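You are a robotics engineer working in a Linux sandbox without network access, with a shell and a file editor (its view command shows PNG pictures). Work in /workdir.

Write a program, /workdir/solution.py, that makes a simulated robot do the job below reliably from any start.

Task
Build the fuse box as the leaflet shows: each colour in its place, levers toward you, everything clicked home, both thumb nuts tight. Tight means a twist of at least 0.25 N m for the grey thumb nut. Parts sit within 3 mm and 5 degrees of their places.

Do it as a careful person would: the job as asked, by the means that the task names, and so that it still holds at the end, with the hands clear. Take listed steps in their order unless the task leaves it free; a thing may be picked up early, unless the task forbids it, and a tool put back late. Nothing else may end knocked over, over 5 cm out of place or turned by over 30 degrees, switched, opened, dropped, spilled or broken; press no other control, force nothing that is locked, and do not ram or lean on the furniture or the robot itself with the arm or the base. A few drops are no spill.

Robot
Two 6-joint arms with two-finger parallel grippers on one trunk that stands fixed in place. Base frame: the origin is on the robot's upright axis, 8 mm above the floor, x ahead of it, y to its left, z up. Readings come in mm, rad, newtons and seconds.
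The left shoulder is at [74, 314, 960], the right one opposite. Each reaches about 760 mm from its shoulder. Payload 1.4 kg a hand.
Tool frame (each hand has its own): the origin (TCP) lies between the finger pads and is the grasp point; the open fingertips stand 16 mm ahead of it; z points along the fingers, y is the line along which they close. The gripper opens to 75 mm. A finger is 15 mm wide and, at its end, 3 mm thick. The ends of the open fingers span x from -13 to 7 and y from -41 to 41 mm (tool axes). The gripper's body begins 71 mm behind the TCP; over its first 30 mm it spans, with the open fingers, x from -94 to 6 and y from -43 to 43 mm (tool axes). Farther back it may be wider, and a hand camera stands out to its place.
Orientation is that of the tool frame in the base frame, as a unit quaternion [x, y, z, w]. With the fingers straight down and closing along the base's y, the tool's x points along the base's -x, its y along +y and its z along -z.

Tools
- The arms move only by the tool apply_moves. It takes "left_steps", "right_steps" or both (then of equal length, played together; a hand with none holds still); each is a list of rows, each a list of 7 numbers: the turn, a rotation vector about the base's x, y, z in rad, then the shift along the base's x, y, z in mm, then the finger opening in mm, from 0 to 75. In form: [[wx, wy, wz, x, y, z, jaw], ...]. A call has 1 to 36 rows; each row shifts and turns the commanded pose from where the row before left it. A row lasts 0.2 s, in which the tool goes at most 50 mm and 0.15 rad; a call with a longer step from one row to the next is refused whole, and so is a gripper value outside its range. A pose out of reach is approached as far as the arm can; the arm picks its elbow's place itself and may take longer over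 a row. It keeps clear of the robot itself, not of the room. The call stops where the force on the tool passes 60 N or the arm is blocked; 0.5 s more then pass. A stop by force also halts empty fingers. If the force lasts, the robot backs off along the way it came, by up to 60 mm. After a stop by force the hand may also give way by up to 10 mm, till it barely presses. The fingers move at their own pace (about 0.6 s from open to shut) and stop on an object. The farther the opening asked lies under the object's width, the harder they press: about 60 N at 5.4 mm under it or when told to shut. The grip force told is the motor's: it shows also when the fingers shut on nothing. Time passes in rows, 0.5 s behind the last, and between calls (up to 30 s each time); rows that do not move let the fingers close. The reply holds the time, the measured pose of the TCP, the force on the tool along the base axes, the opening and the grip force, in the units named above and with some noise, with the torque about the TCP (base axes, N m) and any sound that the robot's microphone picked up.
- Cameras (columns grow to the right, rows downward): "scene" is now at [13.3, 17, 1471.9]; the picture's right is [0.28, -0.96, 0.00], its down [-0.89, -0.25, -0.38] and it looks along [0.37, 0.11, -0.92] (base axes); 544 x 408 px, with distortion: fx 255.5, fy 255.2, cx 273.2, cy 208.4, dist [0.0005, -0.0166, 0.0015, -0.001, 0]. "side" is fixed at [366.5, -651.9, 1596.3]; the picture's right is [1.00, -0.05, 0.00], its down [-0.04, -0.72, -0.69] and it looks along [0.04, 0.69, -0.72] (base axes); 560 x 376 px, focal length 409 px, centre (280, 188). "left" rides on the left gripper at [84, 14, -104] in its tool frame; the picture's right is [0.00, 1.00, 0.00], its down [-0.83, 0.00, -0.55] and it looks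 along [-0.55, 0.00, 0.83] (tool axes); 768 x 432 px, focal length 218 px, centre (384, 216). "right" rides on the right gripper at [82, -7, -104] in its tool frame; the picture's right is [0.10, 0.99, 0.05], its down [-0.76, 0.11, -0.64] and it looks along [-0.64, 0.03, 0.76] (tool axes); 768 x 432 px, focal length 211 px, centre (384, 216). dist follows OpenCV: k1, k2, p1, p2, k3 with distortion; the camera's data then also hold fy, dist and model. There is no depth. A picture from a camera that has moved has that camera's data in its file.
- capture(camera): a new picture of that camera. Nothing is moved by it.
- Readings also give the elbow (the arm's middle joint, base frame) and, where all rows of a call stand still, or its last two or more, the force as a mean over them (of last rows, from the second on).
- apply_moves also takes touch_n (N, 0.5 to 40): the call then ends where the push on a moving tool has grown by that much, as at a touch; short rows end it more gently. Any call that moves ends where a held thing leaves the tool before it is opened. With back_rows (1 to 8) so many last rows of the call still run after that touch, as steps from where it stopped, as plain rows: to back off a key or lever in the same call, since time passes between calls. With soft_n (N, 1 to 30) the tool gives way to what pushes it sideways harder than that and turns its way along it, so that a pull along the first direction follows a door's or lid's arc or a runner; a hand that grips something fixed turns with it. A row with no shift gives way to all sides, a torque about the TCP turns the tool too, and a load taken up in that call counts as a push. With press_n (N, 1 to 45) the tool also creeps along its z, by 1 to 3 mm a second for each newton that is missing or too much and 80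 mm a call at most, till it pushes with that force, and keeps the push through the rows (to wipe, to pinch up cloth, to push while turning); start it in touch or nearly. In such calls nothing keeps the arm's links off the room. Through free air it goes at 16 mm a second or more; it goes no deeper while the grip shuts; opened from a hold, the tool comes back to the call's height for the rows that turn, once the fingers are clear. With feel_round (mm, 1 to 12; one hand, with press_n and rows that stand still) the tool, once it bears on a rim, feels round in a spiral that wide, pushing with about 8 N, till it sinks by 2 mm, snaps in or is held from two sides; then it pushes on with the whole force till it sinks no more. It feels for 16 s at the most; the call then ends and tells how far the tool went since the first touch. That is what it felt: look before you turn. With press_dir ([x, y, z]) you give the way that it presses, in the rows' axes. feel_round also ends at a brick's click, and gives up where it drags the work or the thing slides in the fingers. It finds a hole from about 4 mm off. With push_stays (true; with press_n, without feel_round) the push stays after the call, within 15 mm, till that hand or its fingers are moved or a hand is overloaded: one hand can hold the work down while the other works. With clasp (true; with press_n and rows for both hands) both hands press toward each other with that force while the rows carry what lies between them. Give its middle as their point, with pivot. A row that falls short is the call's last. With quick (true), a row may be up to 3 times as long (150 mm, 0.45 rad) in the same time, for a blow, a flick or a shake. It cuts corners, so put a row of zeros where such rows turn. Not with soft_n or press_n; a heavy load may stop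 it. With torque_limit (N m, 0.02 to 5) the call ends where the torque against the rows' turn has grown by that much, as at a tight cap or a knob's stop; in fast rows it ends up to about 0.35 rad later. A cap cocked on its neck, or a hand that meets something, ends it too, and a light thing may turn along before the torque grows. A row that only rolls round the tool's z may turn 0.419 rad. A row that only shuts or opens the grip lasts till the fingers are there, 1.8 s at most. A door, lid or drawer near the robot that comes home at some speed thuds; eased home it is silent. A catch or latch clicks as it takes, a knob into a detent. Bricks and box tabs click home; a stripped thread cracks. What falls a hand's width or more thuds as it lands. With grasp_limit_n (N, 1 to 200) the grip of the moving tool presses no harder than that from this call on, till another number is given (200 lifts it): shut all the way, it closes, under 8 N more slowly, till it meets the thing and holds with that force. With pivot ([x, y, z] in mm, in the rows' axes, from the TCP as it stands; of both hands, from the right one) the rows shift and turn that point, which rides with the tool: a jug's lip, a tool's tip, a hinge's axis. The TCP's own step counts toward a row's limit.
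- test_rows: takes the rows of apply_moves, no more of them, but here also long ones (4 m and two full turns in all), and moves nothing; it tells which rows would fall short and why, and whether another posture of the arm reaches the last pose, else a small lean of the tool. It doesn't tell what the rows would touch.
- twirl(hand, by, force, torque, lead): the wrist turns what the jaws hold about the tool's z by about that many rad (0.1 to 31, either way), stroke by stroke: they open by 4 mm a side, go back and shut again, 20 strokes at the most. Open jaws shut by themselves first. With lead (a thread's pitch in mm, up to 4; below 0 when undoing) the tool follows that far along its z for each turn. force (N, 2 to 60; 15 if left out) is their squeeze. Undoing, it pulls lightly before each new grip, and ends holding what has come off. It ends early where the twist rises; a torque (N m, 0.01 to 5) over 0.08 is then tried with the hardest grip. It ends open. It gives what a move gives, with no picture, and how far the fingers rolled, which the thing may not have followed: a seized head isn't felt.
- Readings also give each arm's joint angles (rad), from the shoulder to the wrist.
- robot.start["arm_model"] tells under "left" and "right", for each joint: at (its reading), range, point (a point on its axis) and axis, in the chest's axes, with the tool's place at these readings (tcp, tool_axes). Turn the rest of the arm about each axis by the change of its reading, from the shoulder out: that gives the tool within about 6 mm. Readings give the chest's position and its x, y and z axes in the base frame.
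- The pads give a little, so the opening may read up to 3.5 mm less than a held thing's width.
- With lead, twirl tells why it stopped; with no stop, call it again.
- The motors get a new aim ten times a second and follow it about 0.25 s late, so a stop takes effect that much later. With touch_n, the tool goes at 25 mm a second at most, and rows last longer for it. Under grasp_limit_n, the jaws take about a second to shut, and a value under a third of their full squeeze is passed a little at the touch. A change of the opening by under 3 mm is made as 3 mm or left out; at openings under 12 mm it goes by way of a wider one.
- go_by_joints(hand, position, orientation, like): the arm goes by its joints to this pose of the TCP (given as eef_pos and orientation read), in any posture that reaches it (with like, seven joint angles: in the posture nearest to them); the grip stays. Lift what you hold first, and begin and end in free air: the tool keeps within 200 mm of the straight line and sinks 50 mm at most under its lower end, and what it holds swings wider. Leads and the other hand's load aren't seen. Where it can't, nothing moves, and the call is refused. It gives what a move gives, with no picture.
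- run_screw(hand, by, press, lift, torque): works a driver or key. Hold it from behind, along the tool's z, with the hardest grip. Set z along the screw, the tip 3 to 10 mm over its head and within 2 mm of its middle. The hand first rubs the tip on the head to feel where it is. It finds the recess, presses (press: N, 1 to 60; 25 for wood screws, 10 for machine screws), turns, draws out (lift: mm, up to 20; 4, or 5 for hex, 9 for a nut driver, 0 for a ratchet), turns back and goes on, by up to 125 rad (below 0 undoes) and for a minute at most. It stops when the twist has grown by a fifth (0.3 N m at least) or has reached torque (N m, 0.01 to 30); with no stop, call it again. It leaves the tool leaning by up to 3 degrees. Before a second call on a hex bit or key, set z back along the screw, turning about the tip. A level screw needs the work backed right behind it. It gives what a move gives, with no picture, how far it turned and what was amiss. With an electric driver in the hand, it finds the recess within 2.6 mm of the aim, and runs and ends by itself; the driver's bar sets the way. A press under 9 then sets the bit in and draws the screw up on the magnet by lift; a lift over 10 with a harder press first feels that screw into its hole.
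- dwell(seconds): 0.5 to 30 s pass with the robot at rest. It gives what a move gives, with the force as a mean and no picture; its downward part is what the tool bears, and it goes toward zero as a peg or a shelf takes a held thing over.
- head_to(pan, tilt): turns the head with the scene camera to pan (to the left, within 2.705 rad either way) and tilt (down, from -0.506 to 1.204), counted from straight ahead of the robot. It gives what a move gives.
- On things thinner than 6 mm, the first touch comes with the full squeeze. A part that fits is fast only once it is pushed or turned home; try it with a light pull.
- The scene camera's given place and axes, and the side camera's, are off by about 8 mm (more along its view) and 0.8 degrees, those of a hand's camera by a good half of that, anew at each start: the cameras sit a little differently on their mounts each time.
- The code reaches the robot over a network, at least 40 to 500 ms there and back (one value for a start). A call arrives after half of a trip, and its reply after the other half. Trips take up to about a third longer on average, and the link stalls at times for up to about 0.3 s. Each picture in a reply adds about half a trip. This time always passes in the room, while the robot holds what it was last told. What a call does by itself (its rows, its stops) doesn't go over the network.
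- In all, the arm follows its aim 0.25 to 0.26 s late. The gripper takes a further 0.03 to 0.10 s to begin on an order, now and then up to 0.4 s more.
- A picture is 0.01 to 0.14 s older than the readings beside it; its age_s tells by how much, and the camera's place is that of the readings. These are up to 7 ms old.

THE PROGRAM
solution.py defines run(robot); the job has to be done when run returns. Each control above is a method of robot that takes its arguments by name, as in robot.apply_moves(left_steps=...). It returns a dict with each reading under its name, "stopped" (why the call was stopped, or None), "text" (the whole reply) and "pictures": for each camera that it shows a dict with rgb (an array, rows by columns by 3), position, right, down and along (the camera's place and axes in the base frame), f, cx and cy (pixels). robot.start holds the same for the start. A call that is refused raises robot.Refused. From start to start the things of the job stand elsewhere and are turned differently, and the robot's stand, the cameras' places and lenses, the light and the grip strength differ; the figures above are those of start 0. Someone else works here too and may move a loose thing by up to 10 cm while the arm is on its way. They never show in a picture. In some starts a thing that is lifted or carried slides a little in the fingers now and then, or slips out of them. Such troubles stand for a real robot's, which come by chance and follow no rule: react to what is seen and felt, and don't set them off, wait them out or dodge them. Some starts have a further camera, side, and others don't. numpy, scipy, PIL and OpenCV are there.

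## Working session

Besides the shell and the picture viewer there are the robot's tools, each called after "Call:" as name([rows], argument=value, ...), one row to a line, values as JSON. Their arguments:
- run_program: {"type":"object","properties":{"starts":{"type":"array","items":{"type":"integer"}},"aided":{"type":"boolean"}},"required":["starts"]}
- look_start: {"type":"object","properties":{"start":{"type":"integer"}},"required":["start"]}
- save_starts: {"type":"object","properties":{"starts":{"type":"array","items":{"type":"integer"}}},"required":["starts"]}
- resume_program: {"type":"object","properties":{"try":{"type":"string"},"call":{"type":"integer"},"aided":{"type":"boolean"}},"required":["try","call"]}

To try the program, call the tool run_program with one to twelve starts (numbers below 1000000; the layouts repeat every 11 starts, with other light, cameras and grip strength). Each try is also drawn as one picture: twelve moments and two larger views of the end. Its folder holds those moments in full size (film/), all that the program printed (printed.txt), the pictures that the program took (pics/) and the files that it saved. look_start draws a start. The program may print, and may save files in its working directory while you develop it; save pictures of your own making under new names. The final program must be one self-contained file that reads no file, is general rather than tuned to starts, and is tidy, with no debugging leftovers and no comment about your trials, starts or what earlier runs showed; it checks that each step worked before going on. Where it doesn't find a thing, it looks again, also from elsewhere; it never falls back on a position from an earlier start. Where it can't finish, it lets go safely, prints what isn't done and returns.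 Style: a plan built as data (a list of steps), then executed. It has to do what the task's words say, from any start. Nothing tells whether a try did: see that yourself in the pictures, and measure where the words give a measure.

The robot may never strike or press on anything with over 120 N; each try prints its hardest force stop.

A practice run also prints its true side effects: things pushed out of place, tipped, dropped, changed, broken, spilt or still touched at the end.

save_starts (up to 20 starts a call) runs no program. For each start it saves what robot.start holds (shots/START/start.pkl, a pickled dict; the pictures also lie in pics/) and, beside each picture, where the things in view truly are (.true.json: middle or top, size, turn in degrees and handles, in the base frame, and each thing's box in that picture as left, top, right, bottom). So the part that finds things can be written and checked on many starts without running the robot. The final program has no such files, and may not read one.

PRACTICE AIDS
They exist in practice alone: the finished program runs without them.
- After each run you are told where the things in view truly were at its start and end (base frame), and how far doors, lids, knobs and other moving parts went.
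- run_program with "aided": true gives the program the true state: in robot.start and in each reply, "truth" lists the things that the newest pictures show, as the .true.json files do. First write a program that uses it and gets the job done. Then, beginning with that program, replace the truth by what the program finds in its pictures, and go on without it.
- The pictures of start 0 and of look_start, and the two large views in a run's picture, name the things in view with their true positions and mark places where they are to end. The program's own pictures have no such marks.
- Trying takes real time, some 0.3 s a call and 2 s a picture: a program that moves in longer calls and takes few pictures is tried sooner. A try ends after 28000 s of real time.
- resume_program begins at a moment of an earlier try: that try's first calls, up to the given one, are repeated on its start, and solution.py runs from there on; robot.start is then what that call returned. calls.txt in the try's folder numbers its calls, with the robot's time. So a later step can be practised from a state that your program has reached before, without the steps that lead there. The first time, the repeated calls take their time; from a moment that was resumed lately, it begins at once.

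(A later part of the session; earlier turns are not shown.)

View /workdir/v/a.png

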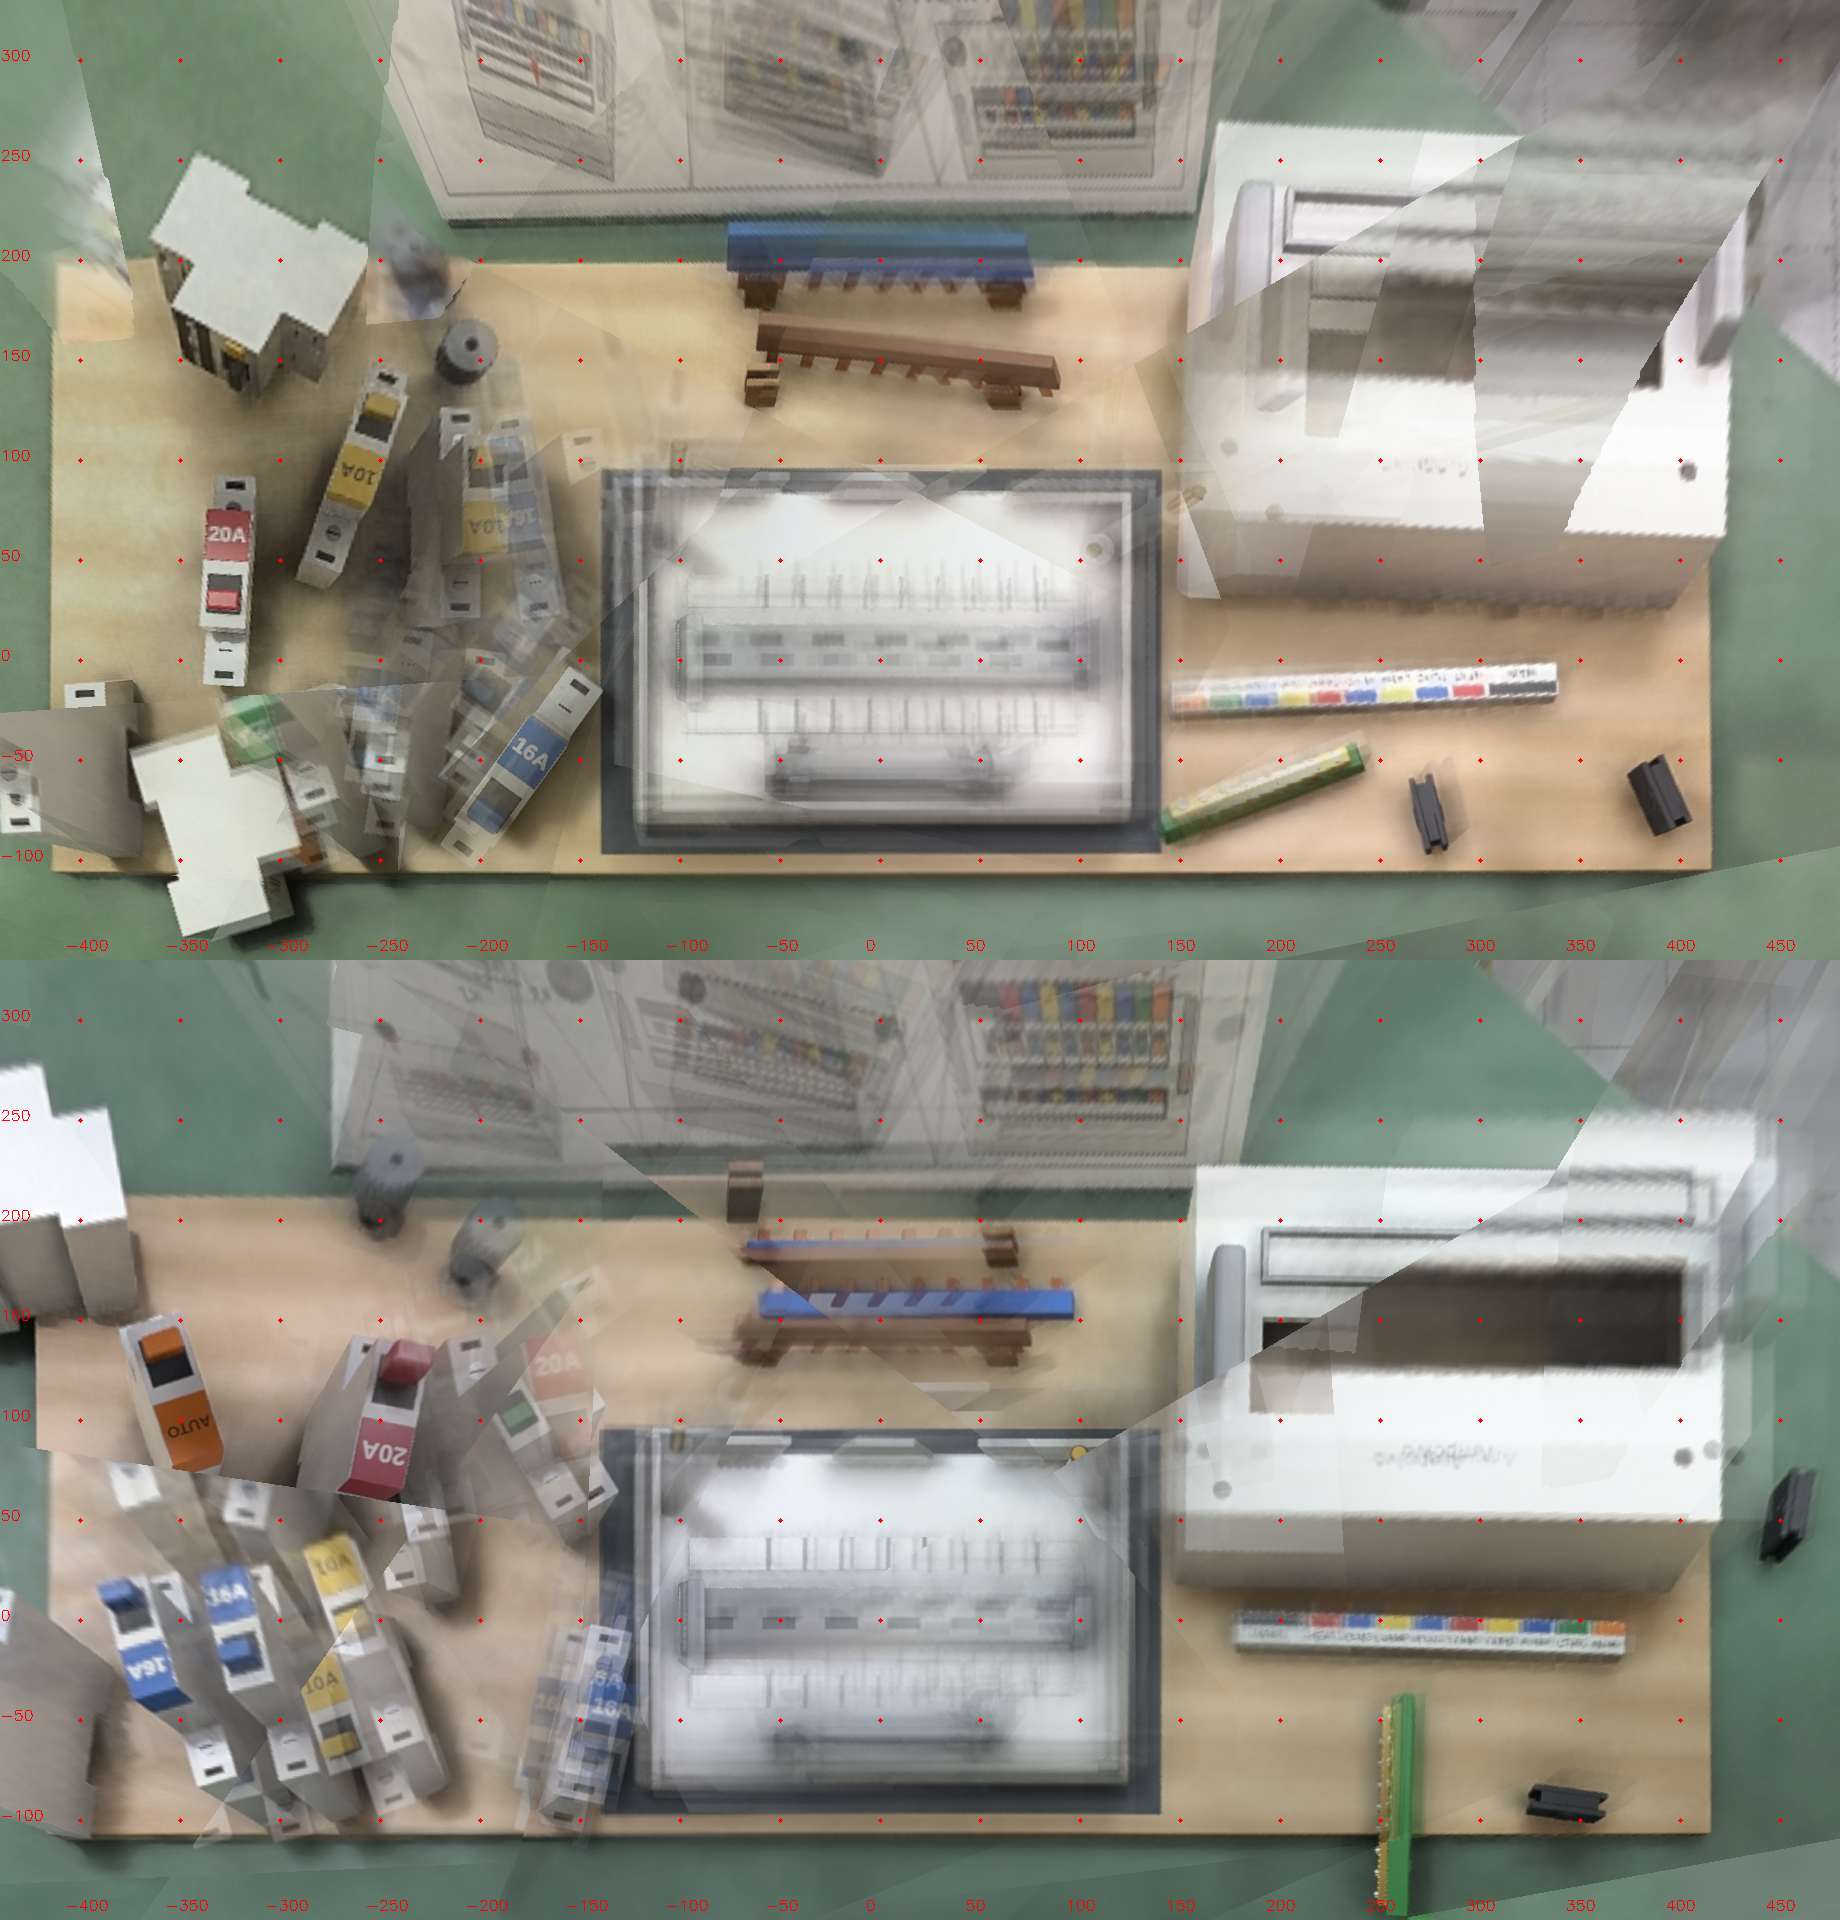

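```bash
cd /workdir && ls -la . src dev runs | head -120 && wc -l src/* dev/*.py
```

```text
.:
total 64
drwxr-xr-x  9 agent agent  4096 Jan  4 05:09 .
drwxr-xr-x 22 root  root   4096 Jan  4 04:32 ..
drwxr-xr-x  2 agent agent  4096 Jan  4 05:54 dev
drwxr-xr-x  2 agent agent  4096 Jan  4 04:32 pics
drwxr-xr-x 13 agent agent  4096 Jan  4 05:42 runs
drwxr-xr-x 29 agent agent  4096 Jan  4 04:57 shots
-rw-r--r--  1 agent agent 27294 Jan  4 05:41 solution.py
drwxr-xr-x  2 agent agent  4096 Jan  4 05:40 src
drwxr-xr-x  3 agent agent  4096 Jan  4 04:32 start0
drwxr-xr-x  2 agent agent  4096 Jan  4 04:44 v

dev:
total 1456
drwxr-xr-x 2 agent agent    4096 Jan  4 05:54 .
drwxr-xr-x 9 agent agent    4096 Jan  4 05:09 ..
-rw-r--r-- 1 agent agent    4786 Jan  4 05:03 ba.py
-rw-r--r-- 1 agent agent    3219 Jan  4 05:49 base.py
-rw-r--r-- 1 agent agent    1905 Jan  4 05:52 bundle.py
-rw-r--r-- 1 agent agent 1419055 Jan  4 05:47 cal.pkl
-rw-r--r-- 1 agent agent    4658 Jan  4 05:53 cal2.pkl
-rw-r--r-- 1 agent agent    1165 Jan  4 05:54 data8.py
-rw-r--r-- 1 agent agent    1298 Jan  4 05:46 find0.py
-rw-r--r-- 1 agent agent    3355 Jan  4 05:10 fit.py
-rw-r--r-- 1 agent agent    1014 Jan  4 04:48 kin.py
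-rw-r--r-- 1 agent agent    1302 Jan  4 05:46 lib.py
-rw-r--r-- 1 agent agent    6005 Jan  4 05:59 models0.py
-rw-r--r-- 1 agent agent    1699 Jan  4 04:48 simple.py
-rw-r--r-- 1 agent agent    2318 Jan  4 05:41 simple2.py

runs:
total 52
drwxr-xr-x 13 agent agent 4096 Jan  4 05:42 .
drwxr-xr-x  9 agent agent 4096 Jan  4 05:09 ..
drwxr-xr-x  3 agent agent 4096 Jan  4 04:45 002_start1
drwxr-xr-x  4 agent agent 4096 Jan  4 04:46 003_start0
drwxr-xr-x  4 agent agent 4096 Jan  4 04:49 004_start0
drwxr-xr-x  4 agent agent 4096 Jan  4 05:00 006_start0
drwxr-xr-x  4 agent agent 4096 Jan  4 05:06 007_start0
drwxr-xr-x  4 agent agent 4096 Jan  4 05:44 008_start1
drwxr-xr-x  4 agent agent 4096 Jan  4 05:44 008_start10
drwxr-xr-x  4 agent agent 4096 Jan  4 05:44 008_start3
drwxr-xr-x  4 agent agent 4096 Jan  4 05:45 008_start4
drwxr-xr-x  4 agent agent 4096 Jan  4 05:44 008_start6
drwxr-xr-x  4 agent agent 4096 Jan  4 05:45 008_start7

src:
total 36
drwxr-xr-x 2 agent agent  4096 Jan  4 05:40 .
drwxr-xr-x 9 agent agent  4096 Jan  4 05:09 ..
-rw-r--r-- 1 agent agent   665 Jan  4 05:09 a_head.py
-rw-r--r-- 1 agent agent  4357 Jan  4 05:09 b_geom.py
-rw-r--r-- 1 agent agent 11612 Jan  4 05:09 d_see.py
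-rw-r--r-- 1 agent agent  2768 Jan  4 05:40 e_arm.py
   16 src/a_head.py
  129 src/b_geom.py
  214 src/d_see.py
   55 src/e_arm.py
   45 dev/ba.py
   51 dev/base.py
   31 dev/bundle.py
   22 dev/data8.py
   25 dev/find0.py
   51 dev/fit.py
   19 dev/kin.py
   19 dev/lib.py
   62 dev/models0.py
   25 dev/simple.py
   37 dev/simple2.py
  801 total
```

```bash
cd /workdir && cat src/a_head.py src/b_geom.py dev/models0.py
```

```text
"""Builds the fuse box shown on the leaflet with a two-armed robot.

Every thing is known as a solid model.  Models are drawn as a camera would see them and fitted
to the edges in its pictures, which gives the things' poses and corrects the arms' own readings.
The job is a list of steps (PLAN).  For each step a route of grasps is searched that brings the
part from where it lies to its place; the route is carried out by sight and touch, and checked.

Lengths are in mm.  A pose is a 4 x 4 matrix in the robot's base frame.
"""
import itertools
from dataclasses import dataclass, field

import cv2
import numpy as np
from scipy.spatial.transform import Rotation


# --------------------------------------------------------------------------------------------
# Poses and solids
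# --------------------------------------------------------------------------------------------

UP = np.array([0.0, 0.0, 1.0])
DEG = np.pi / 180


def unit(v):
    return v / np.maximum(np.linalg.norm(v, axis=-1, keepdims=True), 1e-12)


def pose(R=None, p=(0, 0, 0)):
    T = np.eye(4)
    T[:3, 3] = p
    if R is not None:
        T[:3, :3] = R
    return T


def shift(x, y=None, z=None):
    return pose(p=x if y is None else (x, y, z))


def spin(vector):
    return cv2.Rodrigues(np.asarray(vector, float))[0]


def turn(axis, degrees):
    return pose(spin(np.eye(3)['xyz'.index(axis)] * degrees * DEG))


def twist(v):
    """The pose of a shift (first three numbers) and a rotation vector (last three)."""
    return pose(spin(v[3:6]), v[:3])


def rotvec(R):
    return Rotation.from_matrix(R[:3, :3]).as_rotvec()


def inv(T):
    return pose(T[:3, :3].T, -T[:3, :3].T @ T[:3, 3])


def apply(T, points):
    return np.asarray(points, float) @ T[:3, :3].T + T[:3, 3]


def nudge(T, v):
    """T shifted and turned about its own origin, along the axes that it is given in."""
    return pose(spin(v[3:6]) @ T[:3, :3], T[:3, 3] + v[:3])


def gap(A, B):
    """The nudge that takes A to B."""
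    return np.r_[B[:3, 3] - A[:3, 3], rotvec(B[:3, :3] @ A[:3, :3].T)]


def apart(A, B):
    """Distance in mm and angle in degrees between two poses."""
    v = gap(A, B)
    return np.linalg.norm(v[:3]), np.linalg.norm(v[3:]) / DEG


def span(a):
    """A range, given as a pair or as its half width."""
    return (-a, a) if np.isscalar(a) else (min(a), max(a))


def oblong(x, y, z):
    (x0, x1), (y0, y1) = span(x), span(y)
    return np.array([[x0, y0, z], [x1, y0, z], [x1, y1, z], [x0, y1, z]], float)


def block(x, y, z, paint):
    """A solid is a pair of like rings of corners, and a paint."""
    return oblong(x, y, span(z)[0]), oblong(x, y, span(z)[1]), paint


def decal(x, y, z, paint):
    return block(x, y, (z, z + 0.06), paint)


def drum(x, y, radius, z, paint, sides=16):
    a = np.arange(sides) * 2 * np.pi / sides
    radius *= 2 / (1 + np.cos(np.pi / sides))
    ring = np.c_[x + radius * np.cos(a), y + radius * np.sin(a), np.zeros(sides)]
    return ring + z[0] * UP, ring + z[1] * UP, paint


def moved(T, solids):
    return [(apply(T, a), apply(T, b), paint) for a, b, paint in solids]


class Shape:
    """A rigid union of convex solids, with its faces (outward planes) and edges."""

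    def __init__(self, solids, scale=1.0):
        self.solids = [(a * scale, b * scale, paint) for a, b, paint in solids]
        corners, planes, edges, self.paints = [], [], [], []
        self.first_corner, self.first_face = [0], [0]
        for low, high, paint in self.solids:
            n, c, f = len(low), self.first_corner[-1], self.first_face[-1]
            i, j = np.arange(n), (np.arange(n) + 1) % n
            cap = np.cross(low[1] - low[0], low[2] - low[1])
            normal = unit(np.vstack([np.cross(low[j] - low, high - low), cap, cap]))
            on = np.vstack([low, low[0], high[0]])
            middle = (low + high).mean(0) / 2
            normal *= np.sign(((on - middle) * normal).sum(1))[:, None]
            planes.append(np.c_[normal, -(normal * on).sum(1)])
            corners += [low, high]
            edges += [np.c_[c + i, c + j, f + i, np.full(n, f + n)],
                      np.c_[c + n + i, c + n + j, f + i, np.full(n, f + n + 1)],
                      np.c_[c + j, c + n + j, f + i, f + j]]
            self.paints += [paint] * (n + 2)
            self.first_corner.append(c + 2 * n)
            self.first_face.append(f + n + 2)
        self.corners, self.planes, self.edges = np.vstack(corners), np.vstack(planes), np.vstack(edges)
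        self.colours = np.array([PAINTS[paint] for paint in self.paints], np.float32)
        self.low, self.high = self.corners.min(0), self.corners.max(0)
        self.middle = (self.low + self.high) / 2
        self.radius = np.linalg.norm(self.high - self.middle)
        lows = np.minimum.reduceat(self.corners, self.first_corner[:-1])
        highs = np.maximum.reduceat(self.corners, self.first_corner[:-1])
        thick = (highs - lows).min(1) > 0.5
        self.boxes = ((lows + highs)[thick] / 2, (highs - lows)[thick] / 2)

PAINTS=dict(unknown=(140,140,140),white=(232,230,226),table=(105,150,125),wood=(212,176,124),mat=(72,78,90),steel=(180,184,196),
 grey=(158,161,168),slate=(112,116,126),black=(42,42,45),ink=(80,80,82),brass=(200,160,70),copper=(205,125,65),red=(195,52,48),blue=(55,90,195),
 yellow=(235,200,55),green=(45,135,70),orange=(250,135,45),brown=(125,72,40),hand=(52,52,54))
BOX=dict(W=123.78,D=81.92,H=22.33,t=3.92,m=29.40,m2=57.50,L=96.39,L2=103.47,rw=16.78,r=11.41,sp=28.95,sl=7.52,sw=2.66,p=17.40,t0=24.75,t1=40.93,tw=0.63,tz=7.21,sy=18.74,sz=25.68,E=53.71,E2=58.01,ey=-60.98,ew=7.38,ez=25.57,bw=5.91,bz=16.99,c1=38.88,c2=47.94,cw=6.43,cw2=8.76,cz=21.75,px=108.25,py=55.71,pr=6.72,pz=62.32,sr=2.28,stz=78.32,F=5.00,MW=139.77,MD=96.03,MZ=-1.43,my=-0.66,mx=0.13)
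def box(W,D,H,t,m,m2,L,L2,rw,r,sp,sl,sw,p,t0,t1,tw,tz,sy,sz,E,E2,ey,ew,ez,bw,bz,c1,c2,cw,cw2,cz,px,py,pr,pz,sr,stz,F,MW,MD,MZ,my,mx):
    s=[decal((mx-MW,mx+MW),(my-MD,my+MD),MZ,'mat'),block(W-.01,D-.01,(MZ,F),'white'),block(W,(-D,-D+t),(F,H),'white'),block(m,(D-t,D),(F,H),'white'),
       block(L,rw,(r-1,r),'steel'),block(E,(ey-bw,ey+bw),(F,bz),'grey')]
    for k in(-1,1):
        s+=[block((k*W,k*(W-t)),D-t,(F,H),'white'),block((k*m2,k*W),(D-t,D),(F,H),'white'),block((k*L,k*L2),sy,(F,sz),'grey'),block((k*E,k*E2),(ey-ew,ey+ew),(F,ez),'grey'),
            drum(k*px,py,pr,(F,pz),'white'),drum(k*px,py,sr,(pz,stz),'brass',8)]
        s+=[block((k*c1,k*c2),(ey+j*cw,ey+j*cw2),(F,cz),'grey') for j in(-1,1)]
        s+=[decal(((i-3.5)*p-tw,(i-3.5)*p+tw),(k*t0,k*t1),tz,'ink') for i in range(9)]
    s+=[decal((i*sp-sl,i*sp+sl),sw,r,'black') for i in range(-3,4)]
    return s
BOARD=dict(x0=-385.,x1=445.,y0=-110.,y1=205.,zt=-8.5)
def board(x0,x1,y0,y1,zt): return [block((x0,x1),(y0,y1),(zt,0),'wood')]
def table(): return [block((-650,650),(-400,500),(-30,-8.5),'table')]
FINGER=dict(zt=16.,xh=6.5,xh3=6.5,xl0=-4.,xl1=-17.,xl2=-33.,xl3=-48.,xl4=-80.,yo0=2.5,yo1=4.,yo2=9.,yo3=18.,yo4=21.,yi=1.5,z4=-63.,yi0=0.)
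def finger(k,w,zt,xh,xh3,xl0,xl1,xl2,xl3,xl4,yo0,yo1,yo2,yo3,yo4,yi,z4,yi0):
    Z=[zt,0,-25,-48,z4]
    R=[oblong((xl,xh+(xh3-xh)*(16-z)/64),(k*(w/2+yi0+yi*(16-z)/64),k*(w/2+yo)),z) for z,xl,yo in zip(Z,[xl0,xl1,xl2,xl3,xl4],[yo0,yo1,yo2,yo3,yo4])]
    return [(R[i+1],R[i],'hand') for i in range(4)]
def gripper(w,**P): return finger(1,w,**P)+finger(-1,w,**P)
def palm(): return [block((-94,8),45,(-92,-64),'hand'),drum(-44,0,29,(-195,-92),'hand')]
def hand(w): return Shape(gripper(w,**FINGER)+palm()+[block((-20,8),(-w/2-22,w/2+22),(-78,-60),'hand')])
BRK=dict(hw=8.55,L=43.5,nw=17.3,nz=4.4,sz=44.5,n=21.8,z=64.,l0=2.,lw=5.,s0=-17.5,s1=-2.,sw=6.3,v0=-16.,v1=-9.,vw=5.8,vz=69.,py=37.,pw=4.,pd=1.8,cy=28.,cr=3.)
def breaker(col,dz,hw,L,nw,nz,sz,n,z,l0,lw,s0,s1,sw,v0,v1,vw,vz,py,pw,pd,cy,cr):
    s=[block(hw,L,(nz,sz),'white'),block(hw,n,(sz,z),'white'),block(hw+.05,(l0,n+.1),(z-lw,z+.1),col),decal(sw,(s0,s1),z,'black'),block(vw,(v0,v1),(z,vz+dz),col)]
    s[2]=decal(hw,(l0,n),z,col); s+=[block(hw,(n,n+.06),(z-lw,z),col)]
    for k in(-1,1):
        s+=[block(hw,(k*nw,k*L),(0,nz),'white')]
        if col!='orange': s+=[decal(pw,(k*py-pd,k*py+pd),sz,'black')]
    return s
RCD=dict(hw=17.2,L=43.5,nw=17.3,nz=4.4,sz=44.5,n=21.8,z=64.,l0=2.,lw=5.,s0=-17.5,s1=-2.,sa=-12.,sb=4.,v0=-16.,v1=-9.,va=-10.,vb=2.,vz=72.,py=37.,pw=4.,pd=1.8,px=8.7,ba=8.,bb=14.,b0=-14.,b1=-6.,bz=66.)
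def rcd(hw,L,nw,nz,sz,n,z,l0,lw,s0,s1,sa,sb,v0,v1,va,vb,vz,py,pw,pd,px,ba,bb,b0,b1,bz):
    s=[block(hw,L,(nz,sz),'white'),block(hw,n,(sz,z),'white'),decal(hw,(l0,n),z,'black'),block(hw,(n,n+.06),(z-lw,z),'black'),decal((sa,sb),(s0,s1),z,'black'),block((va,vb),(v0,v1),(z,vz),'black'),block((ba,bb),(b0,b1),(z,bz),'yellow')]
    for k in(-1,1): s+=[block(hw,(k*nw,k*L),(0,nz),'white'),decal((px-pw,px+pw),(k*py-pd,k*py+pd),sz,'black')]
    return s
BUS=dict(L=78.4,w=2.9,h=10.5,t=8.7,tw=2.7,tt=.8,p=17.4)
def busbar(col,L,w,h,t,tw,tt,p): return [block(L,w,(0,h),col)]+[block((i*p-tw,i*p+tw),tt,(-t,0),'copper') for i in range(-4,5)]
EARTH=dict(L=53.3,w=5.8,h=8.7,l=49.5,bw=3.9,bz=13.5,sp=10.6,sr=2.7,sz=15.)
def earth(L,w,h,l,bw,bz,sp,sr,sz): return [block(L,w,(0,h),'green'),block(l,bw,(h,bz),'brass')]+[drum(i*sp,0,sr,(bz,sz),'steel',8) for i in range(-4,5)]
GROM=dict(L=17.4,w=5.4,i=2.4,h=16.8,c=13.5)
def grommet(L,w,i,h,c): return [block(c,i,(0,h-.01),'black')]+[block(L,(k*i,k*w),(0,h),'black') for k in(-1,1)]
STRIP=dict(L=95.7,w=6.,h=6.,p=17.4,g=1.2,y0=0.,y1=5.2)
ORDER=['red','blue','yellow','blue','red','yellow','blue','green','orange']
def strip(L,w,h,p,g,y0,y1): return [block(L,w,(0,h),'white'),decal((-5.5*p+g,-3.5*p-g),(y0,y1),h,'black')]+[decal(((i-3.5)*p+g,(i-2.5)*p-g),(y0,y1),h,c) for i,c in enumerate(ORDER)]
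NUT=dict(r=13.,z0=5.,z1=13.,hr=7.,o=3.)
def nut(r,z0,z1,hr,o): return [drum(0,0,r,(z0,z1),'slate'),drum(0,0,hr,(0,z0),'slate',12),drum(0,0,o,(z1,z1+.06),'black',8)]
COVER=dict(W=124.,D=82.3,h=42.,t=3.,wx=98.,wy=24.,r0=108.,r1=117.,ra=-27.,rb=27.,rz=53.,cy=-48.,cw=6.5,ct=3.,cL=97.,cz=45.,px=108.25,py=55.7,hr=4.)
def cover(W,D,h,t,wx,wy,r0,r1,ra,rb,rz,cy,cw,ct,cL,cz,px,py,hr):
    s=[]
    for k in(-1,1):
        s+=[block(W,(k*wy,k*D),(h-t,h),'white'),block((k*wx,k*W),wy,(h-t,h),'white'),block(W,(k*(D-t),k*D),(0,h-t),'white'),block((k*(W-t),k*W),D-t,(0,h-t),'white'),
            block((k*r0,k*r1),(ra,rb),(h,rz),'grey'),block(cL+ct,(cy+k*cw,cy+k*(cw+ct)),(h,cz),'white'),block((k*cL,k*(cL+ct)),(cy-cw,cy+cw),(h,cz),'white'),drum(k*px,py,hr,(h,h+.06),'black',8)]
    return s
HOLD=dict(L=6.,a=2.,b=5.5,h=12.)
def holder(L,a,b,h): return [block(L,(k*a,k*b),(0,h),'oak') for k in(-1,1)]
PAINTS['oak']=(150,100,55)
KINDS={c:(breaker,BRK,(c,dz)) for c,dz in dict(red=1.93,blue=.97,yellow=0,green=-.97,orange=-1.93).items()}
KINDS.update(rcd=(rcd,RCD,()),bluebar=(busbar,BUS,('blue',)),brownbar=(busbar,BUS,('brown',)),earth=(earth,EARTH,()),grommet=(grommet,GROM,()),strip=(strip,STRIP,()),nut=(nut,NUT,()),cover=(cover,COVER,()),holder=(holder,HOLD,()))
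def kshape(k,sc=1.): f,P,a=KINDS[k]; return Shape(f(*a,**P),sc)
```

```bash
cd /workdir && cat src/d_see.py src/e_arm.py
```

```text
# --------------------------------------------------------------------------------------------
# Drawing models and fitting them to pictures
# --------------------------------------------------------------------------------------------

class View:
    """A picture without distortion and the pose of its camera (x right, y down, z ahead)."""

    def __init__(self, picture):
        rgb = np.asarray(picture['rgb'])
        self.f, self.centre = picture['f'], np.array([picture['cx'], picture['cy']])
        if picture.get('dist') is not None:
            cx, cy = self.centre - 0.5
            given = np.array([[self.f, 0, cx], [0, picture.get('fy', self.f), cy], [0, 0, 1]])
            plain = np.array([[self.f, 0, cx], [0, self.f, cy], [0, 0, 1]])
            rgb = cv2.undistort(rgb, given, np.asarray(picture['dist'], float), None, plain)
        self.raw = rgb.astype(np.float32)
        self.rgb = self.raw
        self.size = np.array(rgb.shape[1::-1])
        axes = np.c_[picture['right'], picture['down'], picture['along']]
        self.told = pose(Rotation.from_matrix(axes).as_matrix(), picture['position'])
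        self.pose = self.told

    def pixels(self, local):
        return local[..., :2] / np.maximum(local[..., 2:], 1e-3) * self.f + self.centre

    def project(self, points):
        return self.pixels(apply(inv(self.pose), points))

    def on_level(self, pixels, z):
        """Where the rays through these pixels meet the level z."""
        flat = (np.asarray(pixels, float) - self.centre) / self.f
        ray = np.concatenate([flat, np.ones_like(flat[..., :1])], -1) @ self.pose[:3, :3].T
        return self.pose[:3, 3] + ray * (z - self.pose[2, 3]) / np.minimum(ray[..., 2:], -1e-3)

    def window(self, items, margin):
        """The part of the picture that holds the items, as two corners."""
        local = np.vstack([apply(inv(self.pose) @ T, shape.corners) for shape, T in items])
        pixels = self.pixels(local)
        low = np.clip(np.floor(pixels.min(0) - margin), 0, self.size - 2)
        high = np.clip(np.ceil(pixels.max(0) + margin), low + 2, self.size)
        return low.astype(int), high.astype(int)


class Drawing:
    """Items (shape, pose) as a view would show them: the face seen in each pixel, and colours."""

    def __init__(self, view, items, window=None, fine=2):
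        self.view, self.items, self.fine = view, items, fine
        self.low, high = window or (np.zeros(2, int), view.size)
        size = (high - self.low) * fine
        rays = [((self.low[k] + (np.arange(size[k]) + 0.5) / fine - view.centre[k]) / view.f)
                .astype(np.float32) for k in (0, 1)]
        nearness = np.zeros(size[::-1], np.int32)
        base = np.zeros(size[::-1], np.int32)
        colours, self.first = [np.array([PAINTS['unknown']], np.float32)], [1]
        for shape, T in items:
            self._draw(shape, inv(view.pose) @ T, rays, nearness, base)
            rise = shape.planes[:, :3] @ T[2, :3]
            colours.append(shape.colours * (0.58 + np.where(rise > 0, 0.42, 0.15) * rise)[:, None])
            self.first.append(self.first[-1] + len(shape.planes))
        self.face = base + (nearness & 31)
        image = np.take(np.vstack(colours).astype(np.uint8), self.face, axis=0)
        image = cv2.resize(image, tuple(high - self.low), interpolation=cv2.INTER_AREA)
        self.rgb = cv2.GaussianBlur(image.astype(np.float32), (0, 0), 0.6)

    def _draw(self, shape, M, rays, nearness, base):
        """Casts rays at each solid.  The low bits of an inverse depth hold the face's number."""
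        local = apply(M, shape.corners)
        pixels = (self.view.pixels(local) - self.low) * self.fine
        starts, size = shape.first_corner[:-1], nearness.shape[::-1]
        lows = np.clip(np.minimum.reduceat(pixels, starts) - 1, 0, size).astype(int)
        highs = np.clip(np.maximum.reduceat(pixels, starts) + 1, 0, size).astype(int)
        normal = shape.planes[:, :3] @ M[:3, :3].T
        offset = shape.planes[:, 3] - normal @ M[:3, 3]
        slope = (-normal / np.where(abs(offset) < 1e-3, 1e-3, offset)[:, None]).astype(np.float32)
        shown = (highs > lows).all(1) & (np.maximum.reduceat(local[:, 2], starts) > 5)
        for s in np.flatnonzero(shown):
            (u0, v0), (u1, v1), f0 = lows[s], highs[s], shape.first_face[s]
            across, down = rays[0][u0:u1], rays[1][v0:v1, None]
            enter, leave = None, np.float32(0)
            for f in range(f0, shape.first_face[s + 1]):
                level = slope[f, 0] * across + (slope[f, 1] * down + slope[f, 2])
                if offset[f] > 0:
                    level = level.view(np.int32) & ~31 | (f - f0)
                    enter = level if enter is None else np.minimum(enter, level, out=enter)
                else:
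                    leave = np.maximum(level, leave, out=level)
            if enter is not None:
                hit = (enter.view(np.float32) > leave) & (enter > nearness[v0:v1, u0:u1])
                np.copyto(nearness[v0:v1, u0:u1], enter, where=hit)
                np.copyto(base[v0:v1, u0:u1], self.first[-1] + f0, where=hit)

    def face_at(self, pixels):
        at = np.clip((pixels - self.low) * self.fine, 0, np.array(self.face.shape[::-1]) - 1).astype(int)
        return self.face[at[..., 1], at[..., 0]]

    def mask(self, index):
        face = self.face[::self.fine, ::self.fine]
        return (face >= self.first[index]) & (face < self.first[index + 1])


def sample(image, pixels):
    pixels = (pixels - 0.5).astype(np.float32)
    return cv2.remap(image, pixels[..., 0], pixels[..., 1], cv2.INTER_LINEAR, borderMode=cv2.BORDER_REPLICATE)


def slopes(image, pixels, normal, reach):
    """The change of brightness and hue along short lines that cross edges."""
    line = pixels[:, None] + np.arange(-reach - 0.5, reach + 1)[:, None] * normal[:, None]
    along = normal[:, None, ::-1] * [1, -1]
    profile = sum(sample(image, line + k * along) for k in (-1, 0, 1)) / 3
    return np.diff(np.log(profile + 25), axis=1) @ HUE_AXES


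HUE_AXES = np.array([[0.58, 0.58, 0.58], [0.9, -0.9, 0], [0.5, 0.5, -1.0]], np.float32).T
TAPER = np.array([0.15, 0.55, 0.9, 1, 0.9, 0.55, 0.15], np.float32)


class Edges:
    """Points on an item's drawn edges, each with the three likeliest places of it in the picture."""

    def __init__(self, drawing, index, reach, spacing=3.0):
        self.view = view = drawing.view
        shape, T = drawing.items[index]
        M = inv(view.pose) @ T
        local = apply(M, shape.corners)
        facing = shape.planes @ inv(M)[:, 3] > 0
        edges = shape.edges[facing[shape.edges[:, 2:]].any(1)]
        a, b = local[edges[:, 0]], local[edges[:, 1]]
        length = np.linalg.norm(np.cross(b - a, unit(a + b)), axis=1) * view.f / np.maximum((a + b)[:, 2] / 2, 60)
        count = np.maximum(np.round(length / spacing), length > 1.2).astype(int)
        edges = np.repeat(edges, count, axis=0)
        share = (np.arange(len(edges)) - np.repeat(np.cumsum(count) - count, count) + 0.5) / np.repeat(count, count)
        a, b = local[edges[:, 0]], local[edges[:, 1]]
        at = a + share[:, None] * (b - a)
        pixels = view.pixels(at)
        normal = unit(view.pixels(at + 0.01 * unit(b - a)) - pixels)[:, ::-1] * [1, -1]
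        sides = [drawing.face_at(pixels + k * 0.6 * normal) - drawing.first[index] for k in (-1, 1)]
        keep = (at[:, 2] > 15) & (pixels > 4).all(1) & (pixels < view.size - 4).all(1) & (sides[0] != sides[1])
        keep &= np.any([side == edges[:, k] for side in sides for k in (2, 3)], axis=0)
        keep = np.flatnonzero(keep)
        if len(keep):
            drawn = slopes(drawing.rgb, pixels[keep] - drawing.low, normal[keep], 4)
            strength = np.linalg.norm(drawn, axis=2)
            clear = strength[:, 3:6].max(1) > np.maximum(0.05, 0.45 * strength[:, 2:7].max(1))
            keep, drawn = keep[clear], drawn[clear]
        self.ends, self.share = edges[keep, :2], share[keep, None]
        self.points = shape.corners[self.ends[:, 0]] * (1 - self.share) + shape.corners[self.ends[:, 1]] * self.share
        self.normal, self.pixels = normal[keep], pixels[keep]
        self.places = self.trust = np.zeros((0, 3))
        if len(keep):
            self._match(drawn, slopes(view.rgb, self.pixels, self.normal, reach + 4))

    def _match(self, drawn, seen):
        model = drawn[:, 1:-1]
        power = np.einsum('ntc,ntc,t->n', model, model, TAPER)[:, None]

        def likeness(profile):
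            parts = np.lib.stride_tricks.sliding_window_view(profile, 7, axis=1)
            energy = np.einsum('ndct,ndct,t->nd', parts, parts, TAPER)
            return np.einsum('ndct,ntc->nd', parts, model * TAPER[:, None]), energy

        def summit(c):
            bend = np.minimum(c[:, :-2] - 2 * c[:, 1:-1] + c[:, 2:], -1e-6)
            return np.clip((c[:, :-2] - c[:, 2:]) / (2 * bend), -0.8, 0.8)

        c, energy = likeness(seen)
        inner = c[:, 1:-1]
        agree = np.clip(inner / np.sqrt(power * (energy[:, 1:-1] + 0.002)), 0, 1)
        trust = agree ** 3 * np.clip(inner / power / 0.5, 0, 1) * np.clip(inner / np.sqrt(power) / 0.15, 0, 1)
        trust *= (inner >= c[:, :-2]) & (inner > c[:, 2:])
        places = np.arange(inner.shape[1]) - inner.shape[1] // 2 + summit(c) - summit(likeness(drawn)[0])
        best = np.argsort(-trust, axis=1)[:, :3]
        self.trust = np.take_along_axis(trust, best, 1)
        self.places = np.take_along_axis(places, best, 1) + (self.pixels * self.normal).sum(1)[:, None]

    def misses(self, M, slack):
        """For a pose in the camera's frame: each point's miss, its weight, and the miss's gradient."""
        local = apply(M, self.points)
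        depth = np.maximum(local[:, 2:], 5)
        off = self.places - (self.view.pixels(local) * self.normal).sum(1)[:, None]
        odds = self.trust * np.exp(-0.5 * (off / slack) ** 2)
        total = odds.sum(1)
        miss = (odds * off).sum(1) / (total + 1e-9)
        weight = total / (total + 0.1) * (odds * self.trust).sum(1) / (total + 1e-9)
        slope = np.c_[self.normal, -(self.normal * local[:, :2] / depth).sum(1)] * self.view.f / depth
        return miss, weight, (slope[:, :, None] * np.c_[self.points, np.ones(len(local))][:, None]).reshape(-1, 12)


EDGE_NOISE = 1.2    # px; wide, because neighbouring points of an edge err together


def adjust(edge_sets, poses_of, x, spread, reach):
    """Fits numbers x, a priori zero within `spread`, so that the edges fall on their places.

    poses_of(x) gives each set's pose in its camera's frame.  Returns x, the information that the
    pictures hold on it, and for each set the summed weight of the points that found an edge.
    """
    spread = np.asarray(spread, float)
    start, steps = np.array(poses_of(x)), np.diag(np.minimum(spread, 1.0) * 1e-3)
    change = np.stack([(np.array(poses_of(x + step)) - start)[:, :3].reshape(-1, 12) / step.max()
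                       for step in steps], -1)
    for slack in np.r_[np.geomspace(max(reach * 0.6, 0.9), 0.8, 7), 0.7, 0.7]:
        information, pull, support = np.zeros((len(x), len(x))), np.zeros(len(x)), []
        for edges, M, dM in zip(edge_sets, poses_of(x), change):
            miss, weight, slope = edges.misses(M, slack)
            J = slope @ dM / EDGE_NOISE
            information += J.T @ (J * weight[:, None])
            pull += J.T @ (weight * miss) / EDGE_NOISE
            support.append(weight.sum())
        x = x + np.linalg.solve(information + np.diag(spread ** -2), pull - x / spread ** 2)
    return x, information, support


# --------------------------------------------------------------------------------------------
# The arms' geometry
# --------------------------------------------------------------------------------------------

SIDES = ('left', 'right')
ROOT = {'left': np.array([60, 300, 959.9]), 'right': np.array([60, -300, 959.9])}
UPPER, FORE, BEND, LINK = 264.0, np.hypot(60, 245), np.arctan2(60, 245), 74.0
WRIST = np.array([-44.0, 0.0, -166.3])      # the wrist's centre in the tool frame
LOWEST = np.array([-2.58, -1.535, 0.035, -1.535, 0.035, -2.059])
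HIGHEST = np.array([2.58, 2.059, 3.054, 1.535, 3.106, 2.059])


def dot(a, b):
    return (a * b).sum(-1)


def joints(side, T):
    """The joint angles for tool poses, and how far (about mm) these lie within the arm's reach."""
    x, z = T[..., :3, 0], T[..., :3, 2]
    wrist = T[..., :3, 3] + T[..., :3, :3] @ WRIST - ROOT[side]
    out = unit(wrist * [1, 1, 0])
    lean = np.arctan2(dot(z, out), z[..., 2]) % (2 * np.pi)
    r, h = dot(wrist, out) - 20 - LINK * np.sin(lean), wrist[..., 2] - LINK * np.cos(lean)
    elbow = np.arccos(np.clip((r * r + h * h - UPPER ** 2 - FORE ** 2) / (2 * UPPER * FORE), -1, 1))
    shoulder = np.arctan2(r, h) - np.arctan2(FORE * np.sin(elbow), UPPER + FORE * np.cos(elbow))
    hinge = np.cos(lean)[..., None] * out - np.sin(lean)[..., None] * UP
    q = np.stack([np.arctan2(out[..., 1], out[..., 0]), shoulder, elbow + BEND, lean - shoulder - elbow - BEND,
                  np.arccos(np.clip(dot(z, np.cross(UP, out)), -1, 1)),
                  np.arctan2(dot(np.cross(hinge, x), z), dot(hinge, x))], -1)
    return q, np.minimum(UPPER + FORE - np.hypot(r, h), 150 * np.minimum(q - LOWEST, HIGHEST - q).min(-1))


def linkage(side, q):
    """For joint angles: the tool's pose, and a point on each joint's axis and that axis."""
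    q = np.moveaxis(np.asarray(q, float), -1, 0)[..., None]
    out = np.concatenate([np.cos(q[0]), np.sin(q[0]), 0 * q[0]], -1)
    across = np.cross(UP, out)

    def toward(angle):
        return np.sin(angle) * out + np.cos(angle) * UP

    lean = q[1] + q[2] + q[3]
    shoulder = ROOT[side] + 20 * out
    elbow = shoulder + UPPER * toward(q[1])
    fore = elbow + FORE * toward(q[1] + q[2] - BEND)
    wrist = fore + LINK * toward(lean)
    hinge = toward(lean + np.pi / 2)
    z = np.sin(q[4]) * toward(lean) + np.cos(q[4]) * across
    x = np.cos(q[5]) * hinge + np.sin(q[5]) * np.cross(z, hinge)
    T = np.zeros(out.shape[:-1] + (4, 4))
    T[..., :3, :3], T[..., 3, 3] = np.stack([x, np.cross(z, x), z], -1), 1
    T[..., :3, 3] = wrist - T[..., :3, :3] @ WRIST
    points = np.stack([ROOT[side] + 0 * out, shoulder, elbow, fore, wrist, wrist], -2)
    return T, points, np.stack([UP + 0 * out, across, across, across, hinge, z], -2)
```

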